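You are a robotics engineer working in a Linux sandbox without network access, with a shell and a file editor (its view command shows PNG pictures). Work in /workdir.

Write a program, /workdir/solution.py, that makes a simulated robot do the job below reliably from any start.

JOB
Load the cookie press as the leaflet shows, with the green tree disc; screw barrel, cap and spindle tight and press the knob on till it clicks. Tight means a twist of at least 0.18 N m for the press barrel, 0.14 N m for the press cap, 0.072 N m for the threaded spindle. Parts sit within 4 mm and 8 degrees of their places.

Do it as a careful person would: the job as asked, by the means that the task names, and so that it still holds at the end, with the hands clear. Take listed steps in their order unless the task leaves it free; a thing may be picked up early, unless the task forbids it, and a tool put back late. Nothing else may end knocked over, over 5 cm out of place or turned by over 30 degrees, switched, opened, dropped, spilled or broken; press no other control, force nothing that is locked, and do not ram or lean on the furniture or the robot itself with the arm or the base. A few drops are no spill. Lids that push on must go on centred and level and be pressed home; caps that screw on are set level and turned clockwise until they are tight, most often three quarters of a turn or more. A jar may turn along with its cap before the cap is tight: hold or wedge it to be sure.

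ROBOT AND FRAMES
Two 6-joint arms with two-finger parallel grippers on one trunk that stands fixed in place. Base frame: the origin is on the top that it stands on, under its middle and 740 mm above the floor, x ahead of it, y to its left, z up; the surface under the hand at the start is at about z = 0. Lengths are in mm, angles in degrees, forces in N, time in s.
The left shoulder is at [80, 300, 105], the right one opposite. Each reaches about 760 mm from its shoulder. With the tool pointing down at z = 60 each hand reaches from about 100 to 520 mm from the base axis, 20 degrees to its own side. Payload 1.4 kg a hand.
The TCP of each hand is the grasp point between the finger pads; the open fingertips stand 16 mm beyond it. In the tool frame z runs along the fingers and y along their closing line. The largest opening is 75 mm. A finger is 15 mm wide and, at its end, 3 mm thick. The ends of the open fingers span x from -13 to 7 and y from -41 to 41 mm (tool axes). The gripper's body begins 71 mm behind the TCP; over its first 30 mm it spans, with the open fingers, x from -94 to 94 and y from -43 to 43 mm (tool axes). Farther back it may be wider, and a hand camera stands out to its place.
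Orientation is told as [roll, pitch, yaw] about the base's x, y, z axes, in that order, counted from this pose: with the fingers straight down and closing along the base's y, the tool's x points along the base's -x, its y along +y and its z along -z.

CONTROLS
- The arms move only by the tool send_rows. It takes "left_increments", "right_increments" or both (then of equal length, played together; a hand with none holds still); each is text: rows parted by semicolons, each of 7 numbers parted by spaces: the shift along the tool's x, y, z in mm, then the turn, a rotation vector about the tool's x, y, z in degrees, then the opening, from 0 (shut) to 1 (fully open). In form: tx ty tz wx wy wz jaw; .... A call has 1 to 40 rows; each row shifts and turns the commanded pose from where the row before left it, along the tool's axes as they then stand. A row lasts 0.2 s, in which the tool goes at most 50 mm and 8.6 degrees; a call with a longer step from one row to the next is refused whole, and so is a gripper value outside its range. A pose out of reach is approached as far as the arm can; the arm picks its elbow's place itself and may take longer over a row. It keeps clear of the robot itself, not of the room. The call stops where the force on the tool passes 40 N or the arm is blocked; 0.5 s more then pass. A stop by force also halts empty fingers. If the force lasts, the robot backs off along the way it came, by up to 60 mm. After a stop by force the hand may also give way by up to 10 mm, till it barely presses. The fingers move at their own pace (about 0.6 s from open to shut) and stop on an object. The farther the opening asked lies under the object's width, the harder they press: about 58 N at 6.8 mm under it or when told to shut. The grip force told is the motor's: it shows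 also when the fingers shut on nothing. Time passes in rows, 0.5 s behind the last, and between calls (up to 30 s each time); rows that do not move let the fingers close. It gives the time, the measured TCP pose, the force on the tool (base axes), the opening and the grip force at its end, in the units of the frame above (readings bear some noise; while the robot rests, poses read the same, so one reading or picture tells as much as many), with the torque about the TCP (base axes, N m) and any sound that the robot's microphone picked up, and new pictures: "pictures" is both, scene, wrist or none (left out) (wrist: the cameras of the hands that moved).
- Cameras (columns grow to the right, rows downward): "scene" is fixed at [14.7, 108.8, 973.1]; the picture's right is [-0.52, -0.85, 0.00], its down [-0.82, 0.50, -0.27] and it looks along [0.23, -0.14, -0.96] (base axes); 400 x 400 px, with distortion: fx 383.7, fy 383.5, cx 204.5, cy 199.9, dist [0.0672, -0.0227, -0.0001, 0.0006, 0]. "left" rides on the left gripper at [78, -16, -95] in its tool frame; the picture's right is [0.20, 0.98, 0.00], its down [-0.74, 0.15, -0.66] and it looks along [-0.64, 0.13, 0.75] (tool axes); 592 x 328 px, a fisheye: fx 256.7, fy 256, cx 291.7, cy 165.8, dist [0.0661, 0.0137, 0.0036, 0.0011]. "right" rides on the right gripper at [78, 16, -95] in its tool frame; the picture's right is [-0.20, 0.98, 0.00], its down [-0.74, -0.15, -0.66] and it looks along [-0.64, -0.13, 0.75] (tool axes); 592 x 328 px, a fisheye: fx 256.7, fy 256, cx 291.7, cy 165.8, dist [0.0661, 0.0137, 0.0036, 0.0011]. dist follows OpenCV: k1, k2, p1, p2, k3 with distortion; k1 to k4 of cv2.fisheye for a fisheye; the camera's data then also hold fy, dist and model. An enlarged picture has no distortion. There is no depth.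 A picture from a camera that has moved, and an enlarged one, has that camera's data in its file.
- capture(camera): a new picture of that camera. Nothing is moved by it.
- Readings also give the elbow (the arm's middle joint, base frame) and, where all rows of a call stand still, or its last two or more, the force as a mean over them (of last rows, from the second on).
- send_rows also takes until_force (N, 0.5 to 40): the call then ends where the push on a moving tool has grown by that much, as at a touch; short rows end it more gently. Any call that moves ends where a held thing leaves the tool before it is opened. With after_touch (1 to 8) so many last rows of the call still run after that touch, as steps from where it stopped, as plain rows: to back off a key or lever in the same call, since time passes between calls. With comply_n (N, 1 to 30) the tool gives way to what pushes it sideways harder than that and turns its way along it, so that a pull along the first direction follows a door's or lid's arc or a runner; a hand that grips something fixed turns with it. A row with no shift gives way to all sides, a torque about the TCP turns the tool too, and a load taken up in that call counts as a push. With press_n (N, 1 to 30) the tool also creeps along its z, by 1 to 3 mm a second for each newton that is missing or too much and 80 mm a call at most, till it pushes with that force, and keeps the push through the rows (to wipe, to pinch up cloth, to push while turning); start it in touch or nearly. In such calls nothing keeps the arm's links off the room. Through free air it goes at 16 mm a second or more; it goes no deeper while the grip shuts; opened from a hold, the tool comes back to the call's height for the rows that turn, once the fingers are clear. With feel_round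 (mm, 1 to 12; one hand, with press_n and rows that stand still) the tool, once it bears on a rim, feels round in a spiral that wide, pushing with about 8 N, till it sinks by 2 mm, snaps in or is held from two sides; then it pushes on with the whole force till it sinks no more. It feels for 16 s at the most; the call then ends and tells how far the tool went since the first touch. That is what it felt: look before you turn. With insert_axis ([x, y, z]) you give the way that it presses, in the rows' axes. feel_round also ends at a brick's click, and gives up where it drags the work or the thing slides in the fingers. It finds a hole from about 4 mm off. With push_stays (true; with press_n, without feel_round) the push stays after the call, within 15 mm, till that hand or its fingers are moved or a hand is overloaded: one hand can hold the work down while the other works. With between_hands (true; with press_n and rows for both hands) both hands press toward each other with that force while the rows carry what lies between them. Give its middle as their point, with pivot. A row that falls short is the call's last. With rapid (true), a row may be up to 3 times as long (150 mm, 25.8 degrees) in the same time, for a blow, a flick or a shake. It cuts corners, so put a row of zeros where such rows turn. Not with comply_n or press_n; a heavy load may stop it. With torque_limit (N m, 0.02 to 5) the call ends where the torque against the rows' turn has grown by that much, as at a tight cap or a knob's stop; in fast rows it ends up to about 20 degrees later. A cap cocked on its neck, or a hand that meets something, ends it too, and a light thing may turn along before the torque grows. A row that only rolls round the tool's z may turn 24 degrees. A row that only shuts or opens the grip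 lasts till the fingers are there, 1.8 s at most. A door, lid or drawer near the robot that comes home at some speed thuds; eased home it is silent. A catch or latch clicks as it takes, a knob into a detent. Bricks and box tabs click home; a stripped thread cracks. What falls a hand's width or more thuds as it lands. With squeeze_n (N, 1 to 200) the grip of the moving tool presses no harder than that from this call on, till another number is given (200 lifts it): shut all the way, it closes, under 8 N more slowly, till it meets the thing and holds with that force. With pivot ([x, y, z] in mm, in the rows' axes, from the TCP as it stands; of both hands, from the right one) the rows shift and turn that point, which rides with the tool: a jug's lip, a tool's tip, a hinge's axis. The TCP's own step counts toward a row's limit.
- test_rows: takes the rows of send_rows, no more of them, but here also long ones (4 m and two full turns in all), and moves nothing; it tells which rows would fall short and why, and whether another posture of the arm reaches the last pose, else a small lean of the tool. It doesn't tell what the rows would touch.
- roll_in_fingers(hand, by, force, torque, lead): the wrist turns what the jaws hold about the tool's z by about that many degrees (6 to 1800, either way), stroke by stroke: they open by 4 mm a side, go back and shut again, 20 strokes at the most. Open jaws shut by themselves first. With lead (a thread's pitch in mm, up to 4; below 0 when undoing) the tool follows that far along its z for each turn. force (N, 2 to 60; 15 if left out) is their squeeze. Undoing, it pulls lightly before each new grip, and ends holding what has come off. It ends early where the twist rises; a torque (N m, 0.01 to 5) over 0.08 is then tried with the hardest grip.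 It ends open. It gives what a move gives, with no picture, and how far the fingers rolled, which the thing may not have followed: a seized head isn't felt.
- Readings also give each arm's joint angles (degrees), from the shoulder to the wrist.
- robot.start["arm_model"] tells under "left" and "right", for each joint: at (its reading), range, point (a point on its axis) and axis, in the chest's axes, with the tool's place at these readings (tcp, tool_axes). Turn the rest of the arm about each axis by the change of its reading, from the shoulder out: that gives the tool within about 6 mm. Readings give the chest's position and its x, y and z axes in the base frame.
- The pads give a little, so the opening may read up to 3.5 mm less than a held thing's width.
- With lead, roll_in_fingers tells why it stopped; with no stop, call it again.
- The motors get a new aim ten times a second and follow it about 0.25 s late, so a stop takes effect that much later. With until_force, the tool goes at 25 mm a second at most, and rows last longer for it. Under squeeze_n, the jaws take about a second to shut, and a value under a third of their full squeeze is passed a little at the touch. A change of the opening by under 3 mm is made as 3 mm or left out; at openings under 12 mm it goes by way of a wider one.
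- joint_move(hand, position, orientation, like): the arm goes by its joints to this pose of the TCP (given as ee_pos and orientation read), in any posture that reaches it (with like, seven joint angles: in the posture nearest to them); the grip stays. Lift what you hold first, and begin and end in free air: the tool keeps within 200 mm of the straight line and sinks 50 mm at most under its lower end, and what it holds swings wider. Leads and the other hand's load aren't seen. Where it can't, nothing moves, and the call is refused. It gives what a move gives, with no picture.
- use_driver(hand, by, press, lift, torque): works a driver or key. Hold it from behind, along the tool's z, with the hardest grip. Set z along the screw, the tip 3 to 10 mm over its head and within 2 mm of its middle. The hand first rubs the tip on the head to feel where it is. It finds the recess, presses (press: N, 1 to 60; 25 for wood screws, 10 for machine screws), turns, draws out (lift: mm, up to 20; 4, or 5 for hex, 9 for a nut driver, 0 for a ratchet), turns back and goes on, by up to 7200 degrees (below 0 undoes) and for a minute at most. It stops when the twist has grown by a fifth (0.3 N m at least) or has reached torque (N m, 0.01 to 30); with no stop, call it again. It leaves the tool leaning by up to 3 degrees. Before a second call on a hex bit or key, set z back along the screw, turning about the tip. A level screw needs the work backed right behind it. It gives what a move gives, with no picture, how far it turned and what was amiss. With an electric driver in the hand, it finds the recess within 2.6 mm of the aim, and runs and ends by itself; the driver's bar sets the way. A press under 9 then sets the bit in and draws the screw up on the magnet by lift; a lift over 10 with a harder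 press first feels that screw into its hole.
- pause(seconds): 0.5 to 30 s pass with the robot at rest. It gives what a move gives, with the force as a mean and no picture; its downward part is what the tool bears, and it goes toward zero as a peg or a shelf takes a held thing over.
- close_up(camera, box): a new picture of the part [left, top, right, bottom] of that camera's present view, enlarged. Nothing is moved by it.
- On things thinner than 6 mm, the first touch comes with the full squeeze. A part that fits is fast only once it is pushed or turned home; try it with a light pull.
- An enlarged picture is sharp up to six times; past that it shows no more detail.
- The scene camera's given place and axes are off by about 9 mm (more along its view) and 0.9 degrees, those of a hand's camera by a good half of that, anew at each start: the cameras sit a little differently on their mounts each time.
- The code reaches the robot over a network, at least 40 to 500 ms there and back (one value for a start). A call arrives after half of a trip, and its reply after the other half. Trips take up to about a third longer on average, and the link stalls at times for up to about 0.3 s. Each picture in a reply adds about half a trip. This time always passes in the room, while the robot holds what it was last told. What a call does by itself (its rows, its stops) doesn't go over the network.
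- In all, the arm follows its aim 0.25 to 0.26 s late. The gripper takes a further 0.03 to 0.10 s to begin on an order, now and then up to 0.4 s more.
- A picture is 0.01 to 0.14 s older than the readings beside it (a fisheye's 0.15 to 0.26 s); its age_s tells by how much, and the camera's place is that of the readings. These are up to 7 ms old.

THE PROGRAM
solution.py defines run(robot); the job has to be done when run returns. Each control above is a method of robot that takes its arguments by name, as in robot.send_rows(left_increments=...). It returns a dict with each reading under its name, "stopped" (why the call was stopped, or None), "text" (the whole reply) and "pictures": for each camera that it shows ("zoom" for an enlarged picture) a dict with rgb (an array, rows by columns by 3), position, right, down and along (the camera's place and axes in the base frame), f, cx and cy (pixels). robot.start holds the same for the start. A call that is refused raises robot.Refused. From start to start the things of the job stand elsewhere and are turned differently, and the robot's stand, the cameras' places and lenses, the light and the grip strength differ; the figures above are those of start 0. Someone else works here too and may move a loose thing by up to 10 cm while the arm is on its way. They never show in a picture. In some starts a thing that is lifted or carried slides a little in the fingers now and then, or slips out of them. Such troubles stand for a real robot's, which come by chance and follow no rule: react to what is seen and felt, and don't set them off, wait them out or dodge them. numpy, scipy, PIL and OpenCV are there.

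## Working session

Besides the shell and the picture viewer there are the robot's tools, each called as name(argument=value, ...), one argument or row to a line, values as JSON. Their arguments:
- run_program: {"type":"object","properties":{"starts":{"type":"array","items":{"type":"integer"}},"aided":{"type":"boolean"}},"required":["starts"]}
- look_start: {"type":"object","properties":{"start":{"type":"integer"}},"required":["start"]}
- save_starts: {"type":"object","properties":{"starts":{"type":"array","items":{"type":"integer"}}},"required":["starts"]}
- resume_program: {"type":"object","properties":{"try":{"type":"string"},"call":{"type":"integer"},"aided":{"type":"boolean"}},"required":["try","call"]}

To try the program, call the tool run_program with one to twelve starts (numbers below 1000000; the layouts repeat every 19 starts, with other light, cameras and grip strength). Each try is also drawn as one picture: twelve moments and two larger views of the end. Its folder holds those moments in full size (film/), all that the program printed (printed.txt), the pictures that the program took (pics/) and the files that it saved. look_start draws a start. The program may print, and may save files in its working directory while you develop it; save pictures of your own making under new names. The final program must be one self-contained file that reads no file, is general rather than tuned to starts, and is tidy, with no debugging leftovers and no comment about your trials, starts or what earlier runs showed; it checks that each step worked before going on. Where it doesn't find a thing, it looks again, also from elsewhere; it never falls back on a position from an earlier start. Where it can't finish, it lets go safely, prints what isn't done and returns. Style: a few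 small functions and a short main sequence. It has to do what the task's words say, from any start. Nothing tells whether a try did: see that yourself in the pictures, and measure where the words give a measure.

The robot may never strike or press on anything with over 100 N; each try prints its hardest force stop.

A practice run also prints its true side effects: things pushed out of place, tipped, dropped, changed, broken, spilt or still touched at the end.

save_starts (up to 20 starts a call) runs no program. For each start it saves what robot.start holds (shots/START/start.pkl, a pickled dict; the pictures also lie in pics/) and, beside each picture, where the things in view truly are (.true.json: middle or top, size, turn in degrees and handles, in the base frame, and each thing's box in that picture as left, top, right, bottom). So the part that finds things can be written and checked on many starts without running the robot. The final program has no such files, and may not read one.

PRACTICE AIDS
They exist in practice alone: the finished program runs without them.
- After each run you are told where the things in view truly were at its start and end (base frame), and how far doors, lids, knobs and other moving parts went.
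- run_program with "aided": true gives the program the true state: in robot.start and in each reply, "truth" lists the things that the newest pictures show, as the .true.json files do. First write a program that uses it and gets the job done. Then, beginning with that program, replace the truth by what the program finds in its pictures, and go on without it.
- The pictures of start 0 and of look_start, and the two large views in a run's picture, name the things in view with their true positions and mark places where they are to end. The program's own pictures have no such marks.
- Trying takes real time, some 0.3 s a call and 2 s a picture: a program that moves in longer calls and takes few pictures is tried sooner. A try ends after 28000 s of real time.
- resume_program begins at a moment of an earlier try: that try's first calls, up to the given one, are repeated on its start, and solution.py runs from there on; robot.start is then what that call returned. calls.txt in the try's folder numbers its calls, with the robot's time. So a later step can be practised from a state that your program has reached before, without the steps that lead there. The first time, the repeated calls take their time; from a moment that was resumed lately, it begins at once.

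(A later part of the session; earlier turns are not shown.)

```bash
cd /workdir; ls; wc -l src/*.py
```

```text
__pycache__
ba.py
build.sh
cal
core.py
dev.py
errfit.py
errfit2.py
fake.py
kin.py
lg.sh
mont.py
off.py
pics
ref
runs
shots
solution.py
src
start0
t_abs.py
t_base.py
t_cal.py
t_calib.py
t_col.py
t_design.py
t_find.py
t_hand.py
t_plan.py
t_prof.py
t_ref.py
t_rz.py
t_st.py
t_stiff.py
t_tips.py
t_view.py
tmp
vis.py
  121 src/a_geom.py
  146 src/a_parts.py
   76 src/b_cam.py
   94 src/c_calib.py
  154 src/d_arm.py
   67 src/e_fit.py
  123 src/f_find.py
   24 src/m_survey.py
  163 src/p_hands.py
  968 total
```

```bash
cd /workdir; cat src/a_geom.py src/a_parts.py src/b_cam.py
```

```text
"""Loads a cookie press with two arms, as its leaflet shows.

The hand cameras first calibrate the arms and survey the table. Every part is round, so its
place is found by fitting its turned outline to the edges in a picture. Lengths are in mm,
angles in degrees, poses are 4 x 4 matrices in the base frame.
"""
import itertools
from collections import namedtuple
from functools import cached_property

import cv2
import numpy as np
from scipy import ndimage
from scipy.spatial.transform import Rotation

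X, Y, UP = np.eye(3)
HANGING = np.diag([-1.0, 1.0, -1.0])    # the tool's axes with the fingers straight down


class Trouble(Exception):
    """A step did not work."""


# ---------------------------------------------------------------- geometry

def norm(v):
    return np.linalg.norm(v, axis=-1)


def unit(v):
    return v / (norm(v)[..., None] + 1e-12)


def turn(vector):
    matrix = Rotation.from_rotvec(np.reshape(vector, (-1, 3)), degrees=True).as_matrix()
    return matrix.reshape(np.shape(vector) + (3,))


def turn_of(matrix):
    return Rotation.from_matrix(matrix.reshape(-1, 3, 3)).as_rotvec(degrees=True).reshape(matrix.shape[:-1])


def angle(a, b):
    return np.degrees(np.arctan2(norm(np.cross(a, b)), np.sum(a * b, -1)))


def pose(point=(0, 0, 0), axes=np.eye(3)):
    point = np.asarray(point, float)
    out = np.zeros(np.broadcast_shapes(point.shape[:-1], axes.shape[:-2]) + (4, 4))
    out[..., :3, :3], out[..., :3, 3], out[..., 3, 3] = axes, point, 1
    return out


def carry(frame, points):
    """Points given in a frame, told in the frame that it stands in."""
    return points @ np.swapaxes(frame[..., :3, :3], -1, -2) + (
        frame[:3, 3] if frame.ndim == 2 else frame[..., None, :3, 3])


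def swing(point, vector):
    """The motion that turns by a rotation vector about a point."""
    axes = turn(vector)
    return pose(point - axes @ point, axes)


def across(axis):
    """Two directions square to an axis and to each other."""
    u = unit(np.cross(Y if abs(axis[1]) < 0.9 else UP, axis))
    return u, np.cross(axis, u)


def facing(yaw, pitch=0.0, lean=0.0):
    """Tool axes: the fingers point down, then out by pitch and aside by lean, toward yaw."""
    outer = np.multiply.outer
    return turn(outer(yaw, UP)) @ turn(outer(lean, X)) @ turn(outer(pitch, -Y)) @ HANGING


class Linkage:
    """An arm's kinematics, for many postures at once."""
    JOINTS = [0, 1, 3, 4, 5, 6]

    def __init__(self, model, chest):
        self.home, self.limits, points, axes = (
            np.array(model[key])[self.JOINTS] for key in ("at", "range", "point", "axis"))
        self.points, self.axes = points + chest, unit(axes)
        self.tool = pose(np.add(model["tcp"], chest), turn(turn_of(np.array(model["tool_axes"]).T)))

    def forward(self, q):
        """The tool's pose, and a point on each joint's axis with its direction."""
        frame, points, axes = np.eye(4), [], []
        for j in range(6):
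            frame = frame @ swing(self.points[j], (q[..., j, None] - self.home[j]) * self.axes[j])
            axes.append(frame[..., :3, :3] @ self.axes[j])
            points.append(frame[..., :3, :3] @ self.points[j] + frame[..., :3, 3])
        return frame @ self.tool, np.stack(points, -2), np.stack(axes, -2)

    def inverse(self, goal):
        """Joint angles for tool poses, and how many degrees they keep from the joints' ends."""
        q = np.zeros(goal.shape[:-2] + (6,)) + self.home
        wrist = goal[..., :3, :] @ np.linalg.solve(self.tool, np.append(self.points[5], 1))
        out = wrist - self.points[0]
        heading = np.degrees(np.arctan2(out[..., 1], out[..., 0]))
        q[..., 0] = heading * self.axes[0, 2]
        side = turn(heading[..., None] * UP) @ Y
        roll = np.arctan2(np.sum(goal[..., :3, 0] * side, -1), np.sum(goal[..., :3, 1] * side, -1))
        q[..., 5] = -np.degrees(roll) * self.axes[5, 2]
        for _ in range(25):
            tool, points, axes = self.forward(q)
            twist = turn_of(goal[..., :3, :3] @ np.swapaxes(tool[..., :3, :3], -1, -2))
            miss = np.concatenate([goal[..., :3, 3] - tool[..., :3, 3], 3 * twist], -1)
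            if norm(miss).max() < 0.01:
                break
            lever = np.radians(np.cross(axes, tool[..., None, :3, 3] - points))
            slope = np.concatenate([lever, 3 * axes], -1)
            step = np.linalg.solve(slope @ np.swapaxes(slope, -1, -2) + 0.02 * np.eye(6),
                                   slope @ miss[..., None])[..., 0]
            q = q + step * 20 / np.maximum(20, norm(step))[..., None]
        room = np.minimum(q - self.limits[:, 0], self.limits[:, 1] - q).min(-1)
        return q, np.where(norm(miss) < 0.5, room, -90.0)


# ---------------------------------------------------------------- parts

# Half sections as (radius, height) corners, counterclockwise.
SECTIONS = {
    "ring": [(20.4, 0), (27.6, 0), (27.6, 22), (25.3, 22), (24, 20.8), (24, 10), (18.7, 10)],
    "disc": [(0, 0), (23.4, 0), (23.4, 2.4), (0, 2.4)],
    "barrel": [(21.4, 0), (23.4, 0), (23.4, 105), (21.4, 105)],
    "dough": [(0, 0), (17.3, 0), (19.3, 2), (19.3, 77), (17.3, 79), (0, 79)],
    "piston": [(0, 0), (18.9, 0), (20.35, 1.5), (20.35, 13), (9.5, 13), (9.5, 23), (6.7, 23), (5.7, 22),
               (5.7, 8), (0, 8)],
    "cap": [(24, 0), (27.7, 0), (27.7, 14), (25.6, 16), (11, 17), (11, 26), (6.6, 26), (5.4, 24.9),
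            (5.4, 12), (24, 12)],
    "spindle": [(0, 0), (4.7, 0), (4.7, 82), (10.9, 82), (10.9, 96), (4, 96), (4, 107), (2.8, 108), (0, 108)],
    "knob": [(0, 0), (19, 0), (22, 3), (22, 15), (16, 21), (0, 21)],
}


class Part:
    """A turned body. Its frame stands at the middle of its foot, with z along its axis."""
    GRAIN, BORDER = 0.25, 4

    def __init__(self, name, section=None, frame=None):
        self.name, self.frame = name, frame
        self.section = np.array(SECTIONS[name] if section is None else section, float)
        self.radius, self.height = self.section.max(0)
        self.limit = np.array([self.radius, self.height + self.BORDER]) + self.BORDER
        solid = np.zeros((self.limit / self.GRAIN).astype(int)[::-1] + 2, np.uint8)
        cv2.fillPoly(solid, [np.rint((self.section + [0, self.BORDER]) / self.GRAIN).astype(np.int32)], 1)
        self.field = (ndimage.distance_transform_edt(1 - solid) - ndimage.distance_transform_edt(solid)) * self.GRAIN

    @property
    def axis(self):
        return self.frame[:3, 2]

    def at(self, height):
        return self.frame[:3, 3] + height * self.axis

    @property
    def middle(self):
        return self.at(self.height / 2)

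    def gap(self, points):
        """How far points lie outside of the body."""
        offset = points - self.frame[:3, 3]
        height = offset @ self.axis
        radius = np.sqrt(np.abs(np.einsum("...i,...i", offset, offset) - height ** 2))
        r, h = np.minimum(radius, self.limit[0]), np.clip(height + self.BORDER, 0, self.limit[1])
        near = self.field[(h / self.GRAIN + 0.5).astype(int), (r / self.GRAIN + 0.5).astype(int)]
        return near + np.hypot(radius - r, height + self.BORDER - h)

    def edges(self, eye, spacing):
        """Points on the creases and on the outline as seen from the eye, with the edges' directions."""
        eye = carry(np.linalg.inv(self.frame), eye)
        points, directions = [], []
        for (r, h), (r2, h2) in zip(self.section, np.roll(self.section, -1, 0)):
            around = np.linspace(0, 2 * np.pi, int(2 * np.pi * r / spacing), endpoint=False)
            out = np.c_[np.cos(around), np.sin(around), 0 * around]
            points.append(r * out + h * UP)
            directions.append(np.cross(UP, out))
            if h == h2 or r + r2 == 0:
                continue
            grazing = (r + (eye[2] - h) * (r2 - r) / (h2 - h)) / norm(eye[:2])
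            share = np.linspace(0, 1, int(abs(h2 - h) / spacing) + 2)[1:-1, None]
            for side in (-1, 1) if abs(grazing) < 1 else ():
                around = np.arctan2(eye[1], eye[0]) + side * np.arccos(grazing)
                out = np.array([np.cos(around), np.sin(around), 0])
                along = (r2 - r) * out + (h2 - h) * UP
                points.append(r * out + h * UP + share * along)
                directions.append(unit(along) + 0 * share)
        return carry(self.frame, np.concatenate(points)), np.concatenate(directions) @ self.frame[:3, :3].T

    def hides(self, points, eye):
        """Which points the body hides from the eye."""
        toward, walked = unit(eye - points), np.full(len(points), 0.5)
        hidden = np.zeros(len(points), bool)
        for _ in range(40):
            gap = self.gap(points + walked[:, None] * toward)
            hidden |= gap < -0.4
            walked = np.minimum(walked + np.maximum(0.6 * gap, 0.2 + 0.15 * walked.clip(0, 8)), norm(eye - points))
        return hidden


def standing(point, axis=UP):
    """A frame at a point, with z along an axis."""
    return pose(point, np.column_stack([*across(axis), axis]))


# ---------------------------------------------------------------- the hand

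# A finger's cuts: the tool's z, from x, to x, and the thickness.
FINGER = np.array([(15.5, 0, 7, 3), (0, -13, 7, 6), (-25, -33, 7, 13), (-45, -56, 6, 21), (-59, -84, 5, 26),
                   (-71, -86, 4, 26)])


def finger_corners(width):
    """The corners of both fingers' cuts at an opening, in the tool's frame."""
    return np.array([[[(x, side * (width / 2 + y), z) for x in (back, front) for y in (0, thick)]
                      for z, back, front, thick in FINGER] for side in (-1, 1)])


def hand_balls(width, side):
    """Balls that cover the hand, as x, y, z and radius in the tool's frame."""
    balls = []
    for z in (14, 9, 3, -4, -12, -22, -33, -45, -57, -66):
        back, front, thick = (np.interp(-z, -FINGER[:, 0], FINGER[:, k]) for k in (1, 2, 3))
        radius = thick / 2
        for x in np.linspace(back + radius, front - radius, int((front - back) / (thick + 4)) + 2):
            balls += [(x, sign * (width / 2 + radius), z, radius) for sign in (-1, 1)]
    balls += [(x, y, -87, 17) for x in (-79, -55, -31, -7) for y in (-36, -12, 12, 36)]
    balls += [(-44, 0, z, 36) for z in (-115, -145)]
    return np.array(balls + [(22, -5 * side, -122, 14), (54, -10 * side, -115, 14), (86, -16 * side, -106, 20)])


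# ---------------------------------------------------------------- the table

BOARD = 8       # the boards' thickness


def pillar(name, foot, radius, height):
    return Part(name, [(0, 0), (radius, 0), (radius, height), (0, height)], pose(foot))


class Table:
    """What stands where."""

    def __init__(self):
        self.parts, self.press, self.leaflet = {}, [], None      # press: the parts put together so far
        self.fixtures = [pillar("pole", (0, 0, 0), 25, 500), pillar("pole's foot", (0, 0, 0), 55, 25),
                         pillar("left base", (60, 300, 0), 65, 150), pillar("right base", (60, -300, 0), 65, 150)]

    def things(self, but=()):
        return [thing for thing in (*self.parts.values(), *self.fixtures) if thing not in but]

    def gap(self, points, but=()):
        """How far points keep from the things on the table."""
        gap = np.full(points.shape[:-1], 70.0)
        if self.leaflet is not None:
            frame, half = self.leaflet
            beyond = np.abs((points - frame[:3, 3]) @ frame[:3, :3]) - half
            gap = np.minimum(gap, norm(np.maximum(beyond, 0)) + np.minimum(beyond.max(-1), 0))
        for thing in self.things(but):
            near = norm(points - thing.middle) < np.hypot(thing.radius, thing.height / 2) + 70
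            gap[near] = np.minimum(gap[near], thing.gap(points[near]))
        return gap


# ---------------------------------------------------------------- cameras

def camera_pose(picture):
    return pose(picture["position"], turn(turn_of(np.array([picture[key] for key in ("right", "down", "along")]).T)))


class View:
    """A hand camera's picture with the posture that it was taken in."""

    def __init__(self, arm, picture):
        self.arm, self.q, self.width, self.rgb = arm, arm.q, arm.width, picture["rgb"]
        self.focus = np.array([picture["f"], picture.get("fy", picture["f"])])
        self.centre = np.array([picture["cx"], picture["cy"]])
        self.fisheye = picture["dist"] if picture.get("model") == "fisheye" else None
        self.grain = self.focus[0] / arm.lens["f"] / 2 if self.fisheye is None else 1.0
        self.place()

    def place(self):
        self.tool = self.arm.links.forward(self.q + self.arm.offsets)[0]
        self.frame = self.tool @ self.arm.mount
        self.eye = self.frame[:3, 3]

    def bend(self, off_axis):
        return np.polyval(np.append(self.fisheye[::-1], 1), off_axis ** 2)

    def project(self, points):
        local = (points - self.eye) @ self.frame[:3, :3]
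        side = norm(local[..., :2]) + 1e-9
        off_axis = np.arctan2(side, local[..., 2])
        if self.fisheye is None:
            radius = np.tan(np.minimum(off_axis, 1.5))
        else:
            radius = off_axis * self.bend(off_axis)
        return self.centre + self.focus * local[..., :2] * (radius / side)[..., None]

    def rays(self, pixels):
        """Directions of sight in the camera's own axes."""
        flat = (pixels - self.centre) / self.focus
        radius = norm(flat)[..., None]
        off_axis = np.arctan(radius)
        if self.fisheye is not None:
            for _ in range(12):
                off_axis = radius / self.bend(off_axis)
        return np.concatenate([unit(flat) * np.sin(off_axis), np.cos(off_axis)], -1)

    def inside(self, pixels, border=2):
        return np.all((pixels > border) & (pixels < np.array(self.rgb.shape[1::-1]) - 1 - border), -1)

    @cached_property
    def fingers(self):
        """The pixels that the fingers cover."""
        mask = np.zeros(self.rgb.shape[:2], np.uint8)
        for cuts in self.project(carry(self.tool, finger_corners(self.width + 1.5))):
            for lower, upper in zip(cuts, cuts[1:]):
                corners = np.concatenate([lower, upper]).clip(-9000, 9000)
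                cv2.fillConvexPoly(mask, cv2.convexHull(corners.astype(np.int32)), 1)
        return ndimage.distance_transform_edt(1 - mask) < 0.012 * self.focus[0] if mask.any() else mask > 0

    def clear(self, pixels):
        """Which pixels lie in the picture and beside the fingers."""
        inside = self.inside(pixels)
        columns, rows = np.moveaxis(np.where(inside[..., None], pixels + 0.5, 0).astype(int), -1, 0)
        return inside & ~self.fingers[rows, columns]

    @cached_property
    def tones(self):
        """Brightness and two hues, on scales that shade and colour cast only shift."""
        red, green, blue = np.moveaxis(np.log(self.rgb + np.float32(12)), -1, 0)
        return np.stack([(red + green + blue) / 3, 1.5 * (red - green), 1.2 * (green - blue)], -1)

    def slopes(self, blur):
        """The tones' steps to the right and downward, at a blur in pixels."""
        smooth = cv2.GaussianBlur(self.tones, (0, 0), blur) * np.float32(2.5 * blur / 8)
        return cv2.Sobel(smooth, -1, 1, 0), cv2.Sobel(smooth, -1, 0, 1)
```

```bash
cd /workdir; cat src/c_calib.py src/d_arm.py
```

```text
# ---------------------------------------------------------------- calibration

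FINGERTIPS = np.array([[5.3, -38.6, 15.0], [5.3, 38.6, 15.0]])     # open, in the tool's frame


def matched_rays(views):
    """For pairs of views, the rays to the features that both show."""
    sift, matcher = cv2.SIFT_create(900, contrastThreshold=0.015), cv2.BFMatcher()
    features = []
    for view in views:
        points, looks = sift.detectAndCompute(cv2.cvtColor(view.rgb, cv2.COLOR_RGB2GRAY), None)
        features.append((view.rays(np.array([p.pt for p in points]) - 0.25), looks))
    for i, j in itertools.combinations(range(len(views)), 2):
        pairs = [(m.queryIdx, m.trainIdx) for m, rival in matcher.knnMatch(features[i][1], features[j][1], k=2)
                 if m.distance < 0.72 * rival.distance]
        pairs = np.array(pairs, int).reshape(-1, 2)
        a, b = features[i][0][pairs[:, 0]], features[j][0][pairs[:, 1]]
        moved = angle(a, b) > 1
        if moved.sum() >= 15:
            yield i, j, a[moved], b[moved]


def fingertip_rays(views):
    """Rays to the tips of the open fingers, which stay dark and in place while the hand moves."""
    view, zoom = views[0], 4
    grey = np.percentile([v.rgb[..., 0] for v in views], 75, axis=0).astype(np.float32)
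    grey = cv2.resize(grey, None, fx=zoom, fy=zoom, interpolation=cv2.INTER_CUBIC)
    rays = []
    for tip in FINGERTIPS:
        end, root = view.project(carry(view.tool, np.array([tip, tip - 15 * UP])))
        corner = ((end - 40) * zoom).astype(int)
        patch = grey[corner[1]:corner[1] + 80 * zoom, corner[0]:corner[0] + 80 * zoom]
        dark = patch < (np.percentile(patch, 4) + np.median(patch)) / 2
        labels = ndimage.label(dark)[0]
        finger = labels == np.bincount(labels[-1][labels[-1] > 0], minlength=1).argmax()
        pixels = (np.argwhere(finger)[:, ::-1] + corner + 0.5) / zoom - 0.5
        reach = pixels @ unit(end - root)
        rays.append(view.rays(pixels[reach > reach.max() - 1.2].mean(0)))
    return np.array(rays)


def calibrate(arms, views):
    """Finds each arm's joint offsets and camera mount, such that all views agree.

    The unknowns are six offsets and six mount errors an arm, and each view's play in the joints.
    """
    pairs = list(matched_rays(views))
    if len(pairs) < 2 * len(views):
        raise Trouble("the hand cameras show too little to calibrate the arms by")
    tips = [fingertip_rays([v for v in views if v.arm is arm]) for arm in arms]
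    mounts = [arm.mount for arm in arms]
    spread = np.concatenate([[1.5, 0.7, 1, 2.5, 2.5, 2.5, 5, 5, 5, 0.5, 0.5, 0.5]] * len(arms)
                            + [[0.12, 0.08, 0.1, 0.2, 0.2, 0.2]] * len(views))
    owner = [arms.index(view.arm) for view in views]
    columns = [np.r_[12 * k:12 * k + 12, 12 * len(arms) + 6 * i + np.arange(6)] for i, k in enumerate(owner)]

    def mount(k, x):
        return pose(mounts[k][:3, 3] + x[..., 6:9], turn(x[..., 9:12]) @ mounts[k][:3, :3])

    def nudged(x):
        return x + 1e-3 * np.eye(len(x) + 1, len(x), -1)

    def add(where, misses, tolerance, weight):
        slope = (misses[1:] - misses[0]) / 1e-3
        weighted = slope * weight / (1 + (misses[0] / tolerance) ** 2) ** 2
        np.add.at(curvature, np.ix_(where, where), weighted @ slope.T)
        np.add.at(gradient, where, weighted @ misses[0])

    x = np.zeros(len(spread))
    for tolerance in np.r_[np.geomspace(4, 0.2, 12), 0.2, 0.2]:
        curvature, gradient = np.diag(spread ** -2), x / spread ** 2
        frames = []
        for view, k, where in zip(views, owner, columns):
            y = nudged(x[where])
            frames.append(view.arm.links.forward(view.q + y[:, :6] + y[:, 12:])[0] @ mount(k, y))
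        for i, j, a, b in pairs:
            one, other = frames[i][np.r_[0:19, [0] * 18]], frames[j][np.r_[[0] * 19, 1:19]]
            base = unit(other[:, None, :3, 3] - one[:, None, :3, 3])
            a, b = a @ np.swapaxes(one[:, :3, :3], 1, 2), b @ np.swapaxes(other[:, :3, :3], 1, 2)
            gap = np.sum(np.cross(a, b) * base, -1) / np.hypot(norm(np.cross(a, base)), norm(np.cross(b, base)))
            add(np.r_[columns[i], columns[j]], np.degrees(gap), tolerance, 0.3 / tolerance ** 2)
        for k, seen in enumerate(tips):
            where = np.arange(12 * k, 12 * k + 12)
            expected = unit(carry(np.linalg.inv(mount(k, nudged(x[where]))), FINGERTIPS))
            add(where, np.degrees(expected - seen).reshape(13, -1), 10 * tolerance, TIPW)
        x -= np.linalg.solve(curvature, gradient)
    for k, arm in enumerate(arms):
        arm.offsets, arm.mount = x[12 * k:12 * k + 6], mount(k, x[12 * k:12 * k + 12])
    for i, view in enumerate(views):
        view.q = view.q + x[columns[i][12:]]
        view.place()


TIPW = 40
# ---------------------------------------------------------------- arms

STIFFNESS = np.array([350, 350, 350, 10, 10, 10])           # of the joints, N m a radian
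FRICTION = np.array([0.04, 0.23, 0.17, 0.4, 0.48, 0.52])    # how far a moving joint trails its motor
OPEN = 75


class Arm:
    """One arm. Its poses are true ones: the joint offsets are taken off on the way to the motors."""

    def __init__(self, robot, name, table):
        self.robot, self.name, self.table, self.side = robot, name, table, 1 if name == "left" else -1
        self.links = Linkage(robot.start["arm_model"][name], np.array(robot.start["chest position"]))
        self.offsets, self.lead = np.zeros((2, 6))
        self.opening, self.load, self.hold = OPEN, None, None   # hold: the load's frame in the tool's
        self.read(robot.start)
        self.order, self.goal, self.lens = self.reading, self.q, robot.start["pictures"][name]
        self.mount = self.told_mount = np.linalg.inv(self.reading) @ camera_pose(self.lens)

    def read(self, reply):
        def value(key):
            return np.array(reply[f"{self.name}_{key}"])
        axes = Rotation.from_euler("xyz", value("orientation"), degrees=True).as_matrix() @ HANGING
        self.reply, self.width, self.moment = reply, float(value("grip_width")), value("moment")
        self.force = value("mean force" if f"{self.name}_mean force" in reply else "force")
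        self.note(pose(value("ee_pos"), axes))

    def note(self, reading):
        self.reading, self.q = reading, self.links.inverse(reading)[0]
        self.tool = self.links.forward(self.q + self.offsets)[0]
        if self.load:
            self.load.frame = self.tool @ self.hold

    @property
    def aim(self):
        """Where the tool is meant to be."""
        return self.links.forward(self.goal + self.offsets)[0]

    def joints(self, goals):
        """The motor angles for true poses, and their room to the joints' ends."""
        q, room = self.links.inverse(goals)
        q = q - self.offsets
        ends = np.minimum(q - self.links.limits[:, 0], self.links.limits[:, 1] - q).min(-1)
        return q, np.where(room > -90, ends, room)

    def send(self, postures, **options):
        """Sends motor angles as rows. False if the arm was stopped or fell short on the way."""
        orders = self.links.forward(np.clip(postures, *(self.links.limits + [1, -1]).T))[0]
        for first in range(0, len(orders), 40):
            rows = []
            for order in orders[first:first + 40]:
                step, self.order = np.linalg.inv(self.order) @ order, order
                row = (*step[:3, 3], *turn_of(step[:3, :3]), self.opening / OPEN)
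                rows.append(" ".join(f"{value:.3f}" for value in row))
            self.read(self.robot.send_rows(**{f"{self.name}_increments": ";".join(rows)}, **options))
            if self.reply["stopped"] or "out of reach" in self.reply["text"]:
                self.order, self.goal, self.lead = self.reading, self.q, np.zeros(6)
                return False
        return True

    def move(self, postures=(), rest=0, push=0.0, **options):
        """Follows postures, leading each joint by what friction and a downward push take from it."""
        postures = list(postures) or [self.goal]
        postures = np.array(postures + postures[-1:] * rest)
        tool, points, axes = self.links.forward(postures + self.offsets)
        torques = np.cross(axes, tool[:, None, :3, 3] - points) @ -UP * np.reshape(push, (-1, 1)) / 1000
        orders = postures + np.degrees(torques / STIFFNESS)
        for order, posture in zip(orders, postures):
            self.lead = np.where(np.abs(posture - self.goal) > 0.03, FRICTION * np.sign(posture - self.goal), self.lead)
            order += self.lead
            self.goal = posture
        return self.send(orders, **options)

    def settle(self, point=None, tolerance=0.9, tries=4):
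        """Corrects the joints till a point that rides with the tool is where it is meant to be."""
        point = self.tool[:3, 3] if point is None else point
        rider = carry(np.linalg.inv(self.tool), point)
        for _ in range(tries):
            miss = self.goal - self.q
            if norm(carry(self.aim, rider) - carry(self.tool, rider)) < tolerance and np.abs(miss).max() < 0.6 * tolerance:
                return
            off = np.abs(miss) > [0.07, 0.07, 0.07, 0.12, 0.15, 0.25]
            self.lead = np.where(off, FRICTION * np.sign(miss), self.lead)
            share = 0.9 if np.abs(miss).max() > 1 else 0.6
            self.order = self.links.forward(self.links.inverse(self.order)[0] - share * miss * off)[0]
            self.move(rest=2)

    def paced(self, path, pace):
        """Postures along path(0..1), no farther apart than pace mm and 6 degrees."""
        tools = self.links.forward(path(np.linspace(0, 1, 13)[:, None]))[0]
        steps = np.linalg.inv(tools[:-1]) @ tools[1:]
        rows = 12 * max(norm(steps[:, :3, 3]).max() / pace, norm(turn_of(steps[:, :3, :3])).max() / 6)
        return path(np.linspace(0, 1, int(rows) + 2)[1:, None])

    def line(self, goal, pace=12):
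        """Postures to a pose, straight in space."""
        start = self.aim
        shift, twist = goal[:3, 3] - start[:3, 3], turn_of(goal[:3, :3] @ start[:3, :3].T)
        return self.paced(
            lambda t: self.joints(pose(start[:3, 3] + t * shift, turn(t * twist) @ start[:3, :3]))[0], pace)

    def clearance(self, q, width, but=(), dip=False):
        """How far the hand, its load and the forearm keep from everything. The tips may dip lower."""
        tool, joints, _ = self.links.forward(q + self.offsets)
        balls = hand_balls(width, self.side)
        if self.load:
            along = np.linspace(0, self.load.height, 6)[:, None, None] * UP
            rim = turn(np.arange(0, 360, 45)[:, None] * UP) @ X * self.load.radius
            balls = np.r_[balls, np.pad(carry(self.hold, (along + rim).reshape(-1, 3)), ((0, 0), (0, 1)))]
        middles = carry(tool, balls[:, :3])
        floor = middles[..., 2] - BOARD - balls[:, 3]
        floor = np.where(dip & (balls[:, 2] > -15), 2 * floor + 10, floor)
        hand = np.minimum(self.table.gap(middles, [self.load, *but]) - balls[:, 3], floor)
        forearm = np.concatenate([joints[..., 2:, :], (joints[..., 2:5, :] + joints[..., 3:, :]) / 2], -2)
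        return np.minimum(hand.min(-1), self.table.gap(forearm, [self.load]).min(-1) - 45)

    def route(self, goal, margin=18):
        """Postures that lead to a pose round everything on the table."""
        ends = np.array([self.goal, self.joints(goal)[0]])
        share = np.linspace(0, 1, 14)[:, None]
        need = np.minimum(margin, self.clearance(ends, self.width)[:, None] - 2 + 30 * share.T)
        spread = np.linspace(0, 1, 1500)[:, None] * [25, 25, 25, 30, 25, 25]
        vias = ends.mean(0) + spread * np.random.default_rng(0).normal(size=spread.shape)
        vias = vias[np.all((vias > self.links.limits[:, 0] + 3) & (vias < self.links.limits[:, 1] - 3), -1)]
        for batch in np.array_split(vias, [1, *range(10, len(vias), 40)]):
            legs = ends[:, None] + share * (batch[:, None, None] - ends[:, None])
            free = np.all(self.clearance(legs, self.width) > need, axis=(1, 2))
            if free.any():
                stops = [ends[0], batch[free.argmax()], ends[1]]
                return np.concatenate([self.paced(lambda t: a + t * (b - a), 30) for a, b in zip(stops, stops[1:])])
        raise Trouble(f"the {self.name} arm finds no free way")

    def travel(self, goal, **options):
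        if not self.move(self.route(goal), rest=2, **options):
            raise Trouble(f"the {self.name} arm was stopped on its way")
        self.settle(tolerance=3, tries=2)

    def jaws(self, opening, **options):
        self.opening = min(opening, OPEN)
        self.move(rest=2, **options)

    def zoom(self, points, margin=12):
        """An enlarged picture of the part of the view that holds these points."""
        pixels = View(self, self.lens).project(points)
        middle, half = (pixels.max(0) + pixels.min(0)) / 2, np.ptp(pixels, axis=0).max() / 2 + margin
        size = np.array(self.lens["rgb"].shape[1::-1])
        half = min(max(half, 45), size.min() / 2)
        middle = np.clip(middle, half, size - half)
        box = [int(v) for v in (*(middle - half), *(middle + half))]
        picture = self.robot.close_up(camera=self.name, box=box)["pictures"]["zoom"]
        self.note(camera_pose(picture) @ np.linalg.inv(self.told_mount))
        return View(self, picture)
```

```bash
cd /workdir; cat src/e_fit.py src/f_find.py src/m_survey.py
```

```text
# ---------------------------------------------------------------- fitting parts to pictures

def evidence(part, view, others, reach):
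    """For each edge point that the view shows: how the picture changes across it, within reach mm.

    Returns the edge strengths by offset, the points, and the directions of the offsets.
    """
    points, directions = part.edges(view.eye, 2.0)
    pixels = view.project(points)
    seen = view.clear(pixels)
    for body in {part, *others}:
        if seen.any():
            seen[seen] = ~body.hides(points[seen], view.eye)
    points, directions, pixels = points[seen], directions[seen], pixels[seen]
    normals = unit(np.cross(directions, view.eye - points))
    along = view.project(points + directions) - pixels
    square = unit(along) @ [[0, 1], [-1, 0]]
    scale = np.sum((view.project(points + normals) - pixels) * square, -1)
    offsets = np.linspace(-reach, reach, BINS)
    spots = pixels[:, None] + (square * scale[:, None])[:, None] * offsets[:, None]
    if not len(points):
        return np.zeros((0, BINS)), points, normals
    blur = max(np.median(np.abs(scale)) * reach / 16, 0.6 * view.grain)
    gx, gy = (cv2.remap(slope, spots.astype(np.float32), None, cv2.INTER_LINEAR) for slope in view.slopes(blur))
    crossing = norm(gx * square[:, None, :1] + gy * square[:, None, 1:])
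    running = norm(gy * square[:, None, :1] - gx * square[:, None, 1:])
    strength = np.maximum(crossing - 1.5 * running, 0) * view.clear(spots)
    return np.sqrt(strength / (strength + 0.15)), points, normals


BINS = 81


def fit(parts, views, shift, tilt, pivot=None, others=(), rounds=(1, 0.5, 0.25, 0.12)):
    """Moves parts, as one body, to where their edges best meet those in the views.

    They may lie off by about shift along and tilt about the pivot's axes. Returns how well the edges meet.
    """
    pivot = pose(parts[0].middle) if pivot is None else pivot
    spread, random = np.r_[shift * np.ones(3), tilt * np.ones(3)] + 1e-3, np.random.default_rng(0)
    size = max(norm(part.middle - pivot[:3, 3]) + max(part.height / 2, part.radius) for part in parts)
    gone = np.zeros(6)
    for share in rounds:
        scatter = spread * share
        reach = max(2.5 * scatter[:3].max() + np.radians(scatter[3:].max()) * size, 1.5)
        found = [evidence(part, view, [*parts, *others], reach) for part in parts for view in views]
        strength, points, normals = map(np.concatenate, zip(*found))
        if len(strength) < 20:
            return 0.0
        table = np.pad(strength - np.percentile(strength, 30, axis=1, keepdims=True), ((0, 0), (1, 1)))
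        levers = np.radians(np.cross(points - pivot[:3, 3], normals))
        slopes = np.c_[normals @ pivot[:3, :3], levers @ pivot[:3, :3]] * (BINS - 1) / 2 / reach
        step, cover = np.zeros(6), np.diag(scatter ** 2)
        for _ in range(8):
            steps = random.multivariate_normal(step, cover, 400, method="eigh")
            bins = np.clip(steps @ slopes.T + (BINS + 2) / 2, 0, BINS + 1).astype(int)
            merit = table[np.arange(len(table)), bins].mean(1)
            best = steps[np.argsort(merit - 0.002 * np.sum(((gone + steps) / spread) ** 2, -1))[-30:]]
            step, cover = best.mean(0), np.cov(best.T) + 0.05 * cover
        gone += step
        motion = pivot @ pose(step[:3], turn(step[3:])) @ np.linalg.inv(pivot)
        pivot = motion @ pivot
        for part in parts:
            part.frame = motion @ part.frame
    return float(np.median(merit))


# ---------------------------------------------------------------- finding things

# Colours against the table's wood: the mean and the spread of brightness and two hues.
LOOKS = {
    "wood": [(-0.05, 0, 0), (0.25, 0.025, 0.06)],
    "green": [(-0.4, -1.15, 0.2), (0.3, 0.25, 0.12)],
    "yellow": [(0, -0.5, 0.8), (0.3, 0.15, 0.22)],
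    "red": [(-0.5, 1.25, -0.18), (0.3, 0.28, 0.1)],
    "orange": [(-0.8, 0.42, 0.3), (0.35, 0.13, 0.16)],
    "cream": [(0, -0.105, 0.15), (0.3, 0.03, 0.09)],
    "white": [(0.25, -0.02, -0.23), (0.25, 0.03, 0.05)],
    "steel": [(-0.3, 0.01, -0.16), (0.45, 0.035, 0.09)],
}
COLOURS = {"disc": "green", "cross disc": "yellow", "knob": "red", "star disc": "red", "ring": "orange",
           "cap": "orange", "dough": "cream", "barrel": "steel", "piston": "white", "spindle": "steel"}
VOXEL, CORNER, GRID = 4, np.array([0, -480, 2]), (160, 240, 32)
RESTS = [UP, -UP] + [turn(yaw * UP) @ turn(tilt * Y) @ UP for tilt, step in ((45, 45), (90, 15))
                     for yaw in range(0, 360, step)]


def colour_shares(view, wood):
    """For each pixel, how likely it has each of the looks."""
    tones = cv2.GaussianBlur(view.tones, (0, 0), 0.8) - wood
    tones[..., 1] -= 0.65 * tones[..., 2]
    odds = {look: np.exp(-np.sum(((tones - mean) / spread) ** 2, -1) / 2) / np.prod(spread)
            for look, (mean, spread) in LOOKS.items()}
    return np.stack([odds[look] / (odds[look] + 3 * odds["wood"] + 3) for look in LOOKS], -1).astype(np.float32)


def colour_votes(views):
    """For each look, in how many of the views each voxel over the table shows it."""
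    voxels = (np.moveaxis(np.indices(GRID), 0, -1) * VOXEL + CORNER).astype(np.float32)
    votes, count = np.zeros((*GRID, len(LOOKS)), np.float32), np.full(GRID, 1.5, np.float32)
    for view in views:
        pixels = view.project(voxels)
        seen = view.clear(pixels)
        columns, rows = np.moveaxis(np.where(seen[..., None], pixels + 0.5, 0).astype(int), -1, 0)
        top = np.s_[30:100, 25:-25, 0]
        if seen[top].sum() < 400:
            continue
        wood = np.median(view.tones[rows[top], columns[top]][seen[top]], axis=0)
        votes[seen] += colour_shares(view, wood)[rows[seen], columns[seen]]
        count += seen
    return voxels, dict(zip(LOOKS, np.moveaxis(votes / count[..., None], -1, 0)))


def resting_places(part, votes):
    """The likeliest ways for a part to rest on the table: its colour within it, and none of it around."""
    solid = pillar("hull", (0, 0, 0), part.radius, part.height) if part.name == "barrel" else part
    solid.frame = pose()
    cloud = np.random.default_rng(0).uniform(-1, 1, (30000, 3)) * (np.array([part.radius] * 2 + [part.height / 2]) + 12)
    gap = solid.gap(cloud + solid.middle)
    inner, outer = cloud[gap < 0][:150], cloud[(gap > 5) & (gap < 12)][:150]
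    layers, found = np.pad(np.moveaxis(votes, 2, 0), ((0, 0), (20, 20), (20, 20))), []

    def mean(points):
        cells = np.rint((points - CORNER * UP) / VOXEL).astype(int) + [20, 20, 0]
        cells = cells[(cells[:, 2] >= 0) & (cells[:, 2] < GRID[2])]
        return sum(layers[z, x:x + GRID[0], y:y + GRID[1]] for x, y, z in cells) / len(cells)

    for axis, floor in itertools.product(RESTS, (4, 22) if part.height < 5 else (6,)):
        frame = standing((0, 0, 0), axis)
        frame = lifted(frame, floor - carry(frame, inner)[:, 2].min())
        score = mean(carry(frame, inner)) - mean(carry(frame, outer))
        for _ in range(3):
            cell = np.unravel_index(score.argmax(), score.shape)
            place = pose(np.append(CORNER[:2] + np.multiply(cell, VOXEL), 0)) @ frame @ pose(-solid.middle)
            found.append((score[cell] * (1.3 if abs(axis[2]) == 1 else 1), place))
            score[max(cell[0] - 8, 0):cell[0] + 9, max(cell[1] - 8, 0):cell[1] + 9] = -1
    return sorted(found, key=lambda entry: -entry[0])


def best_views(part, views, count=6):
    def worth(view):
        return view.clear(view.project(outline([part]))).mean() / norm(view.eye - part.middle)
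    return [view for view in sorted(views, key=worth)[-count:] if worth(view) > 0]


def find(table, name, views, voxels, votes):
    """Puts a part on the table's map, where it best fits the views."""
    part = Part(name, SECTIONS[name.split()[-1]])
    table.parts.pop(name, None)
    votes = votes[COLOURS[name]].copy()
    votes[votes > 0.1] *= table.gap(voxels[votes > 0.1]) > 2
    tried, options = [], []
    for score, frame in resting_places(part, votes):
        part.frame = frame
        if len(tried) == 4 or (options and score < 0.5 * options[0][2]):
            break
        if not any(norm(middle - part.middle) < 25 and (abs(axis @ part.axis) > 0.6) and (axis @ part.axis > 0 or name in SYMMETRIC or "disc" in name) for middle, axis in tried):
            tried.append((part.middle, part.axis))
            merit = fit([part], best_views(part, views), 3, (7, 7, 0), part.frame @ pose(part.height / 2 * UP))
            options.append((merit, part.frame, score))
    DEBUG.append((name, [(round(m, 2), round(float(s), 2), np.round(carry(f, part.height / 2 * UP)), round(angle(f[:3, 2], UP))) for m, f, s in options]))
    merit, part.frame, score = max(options, key=lambda option: option[0] * option[2] ** 0.5)
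    table.parts[name] = part


SYMMETRIC = ("barrel", "dough")
DEBUG = []


def find_leaflet(views):
    """The box round the leaflet, from the features that lie in its leaning plane."""
    points = []
    for i, j, a, b in matched_rays(views):
        a, b, base = a @ views[i].frame[:3, :3].T, b @ views[j].frame[:3, :3].T, views[j].eye - views[i].eye
        square = np.cross(a, b)
        good = (np.abs(unit(square) @ base) < 2) & (norm(square) > 0.15)
        points.append((views[i].eye + a * (np.sum(np.cross(base, b) * square, -1) / norm(square) ** 2)[:, None])[good])
    points = np.concatenate(points)
    points = points[np.all((points > [250, -500, 15]) & (points < [750, 500, 300]), -1)]
    trios = points[np.random.default_rng(0).integers(len(points), size=(500, 3))]
    normals = unit(np.cross(trios[:, 1] - trios[:, 0], trios[:, 2] - trios[:, 0]))
    near = np.abs(points @ normals.T - np.sum(normals * trios[:, 0], -1)) < 5
    points = points[near[:, (near.sum(0) * (np.abs(normals[:, 0]) > 0.5)).argmax()]]
    normal = np.linalg.svd(points - points.mean(0), full_matrices=False)[2][2]
    back = normal * np.sign(normal[0])
    side = unit(np.cross(UP, back))
    frame = pose(points.mean(0), np.column_stack([back, side, np.cross(back, side)]))
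    ends = np.percentile((points - points.mean(0)) @ side, [0.5, 99.5])
    half = np.array([40, np.ptp(ends) / 2 + 25, 160])
    return frame @ pose([half[0] - 2, ends.mean(), half[2] - 10 - frame[2, 3] / frame[2, 2]]), half
# ---------------------------------------------------------------- survey

# For the left arm, mirrored for the right: the tool's x, y, z, yaw, pitch and lean.
LOOKOUTS = [(320, 300, 160, 0, 0, 0), (215, 280, 160, -10, 3, 0), (250, 130, 160, -20, 0, 0),
            (220, 30, 170, -100, 5, 25), (160, 80, 270, -45, 35, 0), (220, 160, 190, 0, 40, -30),
            (260, 330, 270, -55, 35, 25)]
PARKING = (230, 340, 210, 5, 20, 0)


def station(arm, x, y, z, yaw, pitch, lean):
    return pose([x, y * arm.side, z], facing(yaw * arm.side, pitch, lean * arm.side))


def tour(arm):
    """Pictures from all of an arm's lookouts."""
    arm.move(arm.line(pose([-10, 0, 150 - arm.aim[2, 3]]) @ arm.aim))
    views = []
    for lookout in LOOKOUTS:
        arm.travel(station(arm, *lookout), pictures="wrist")
        views.append(View(arm, arm.reply["pictures"][arm.name]))
    arm.travel(station(arm, *PARKING))
    return views
```

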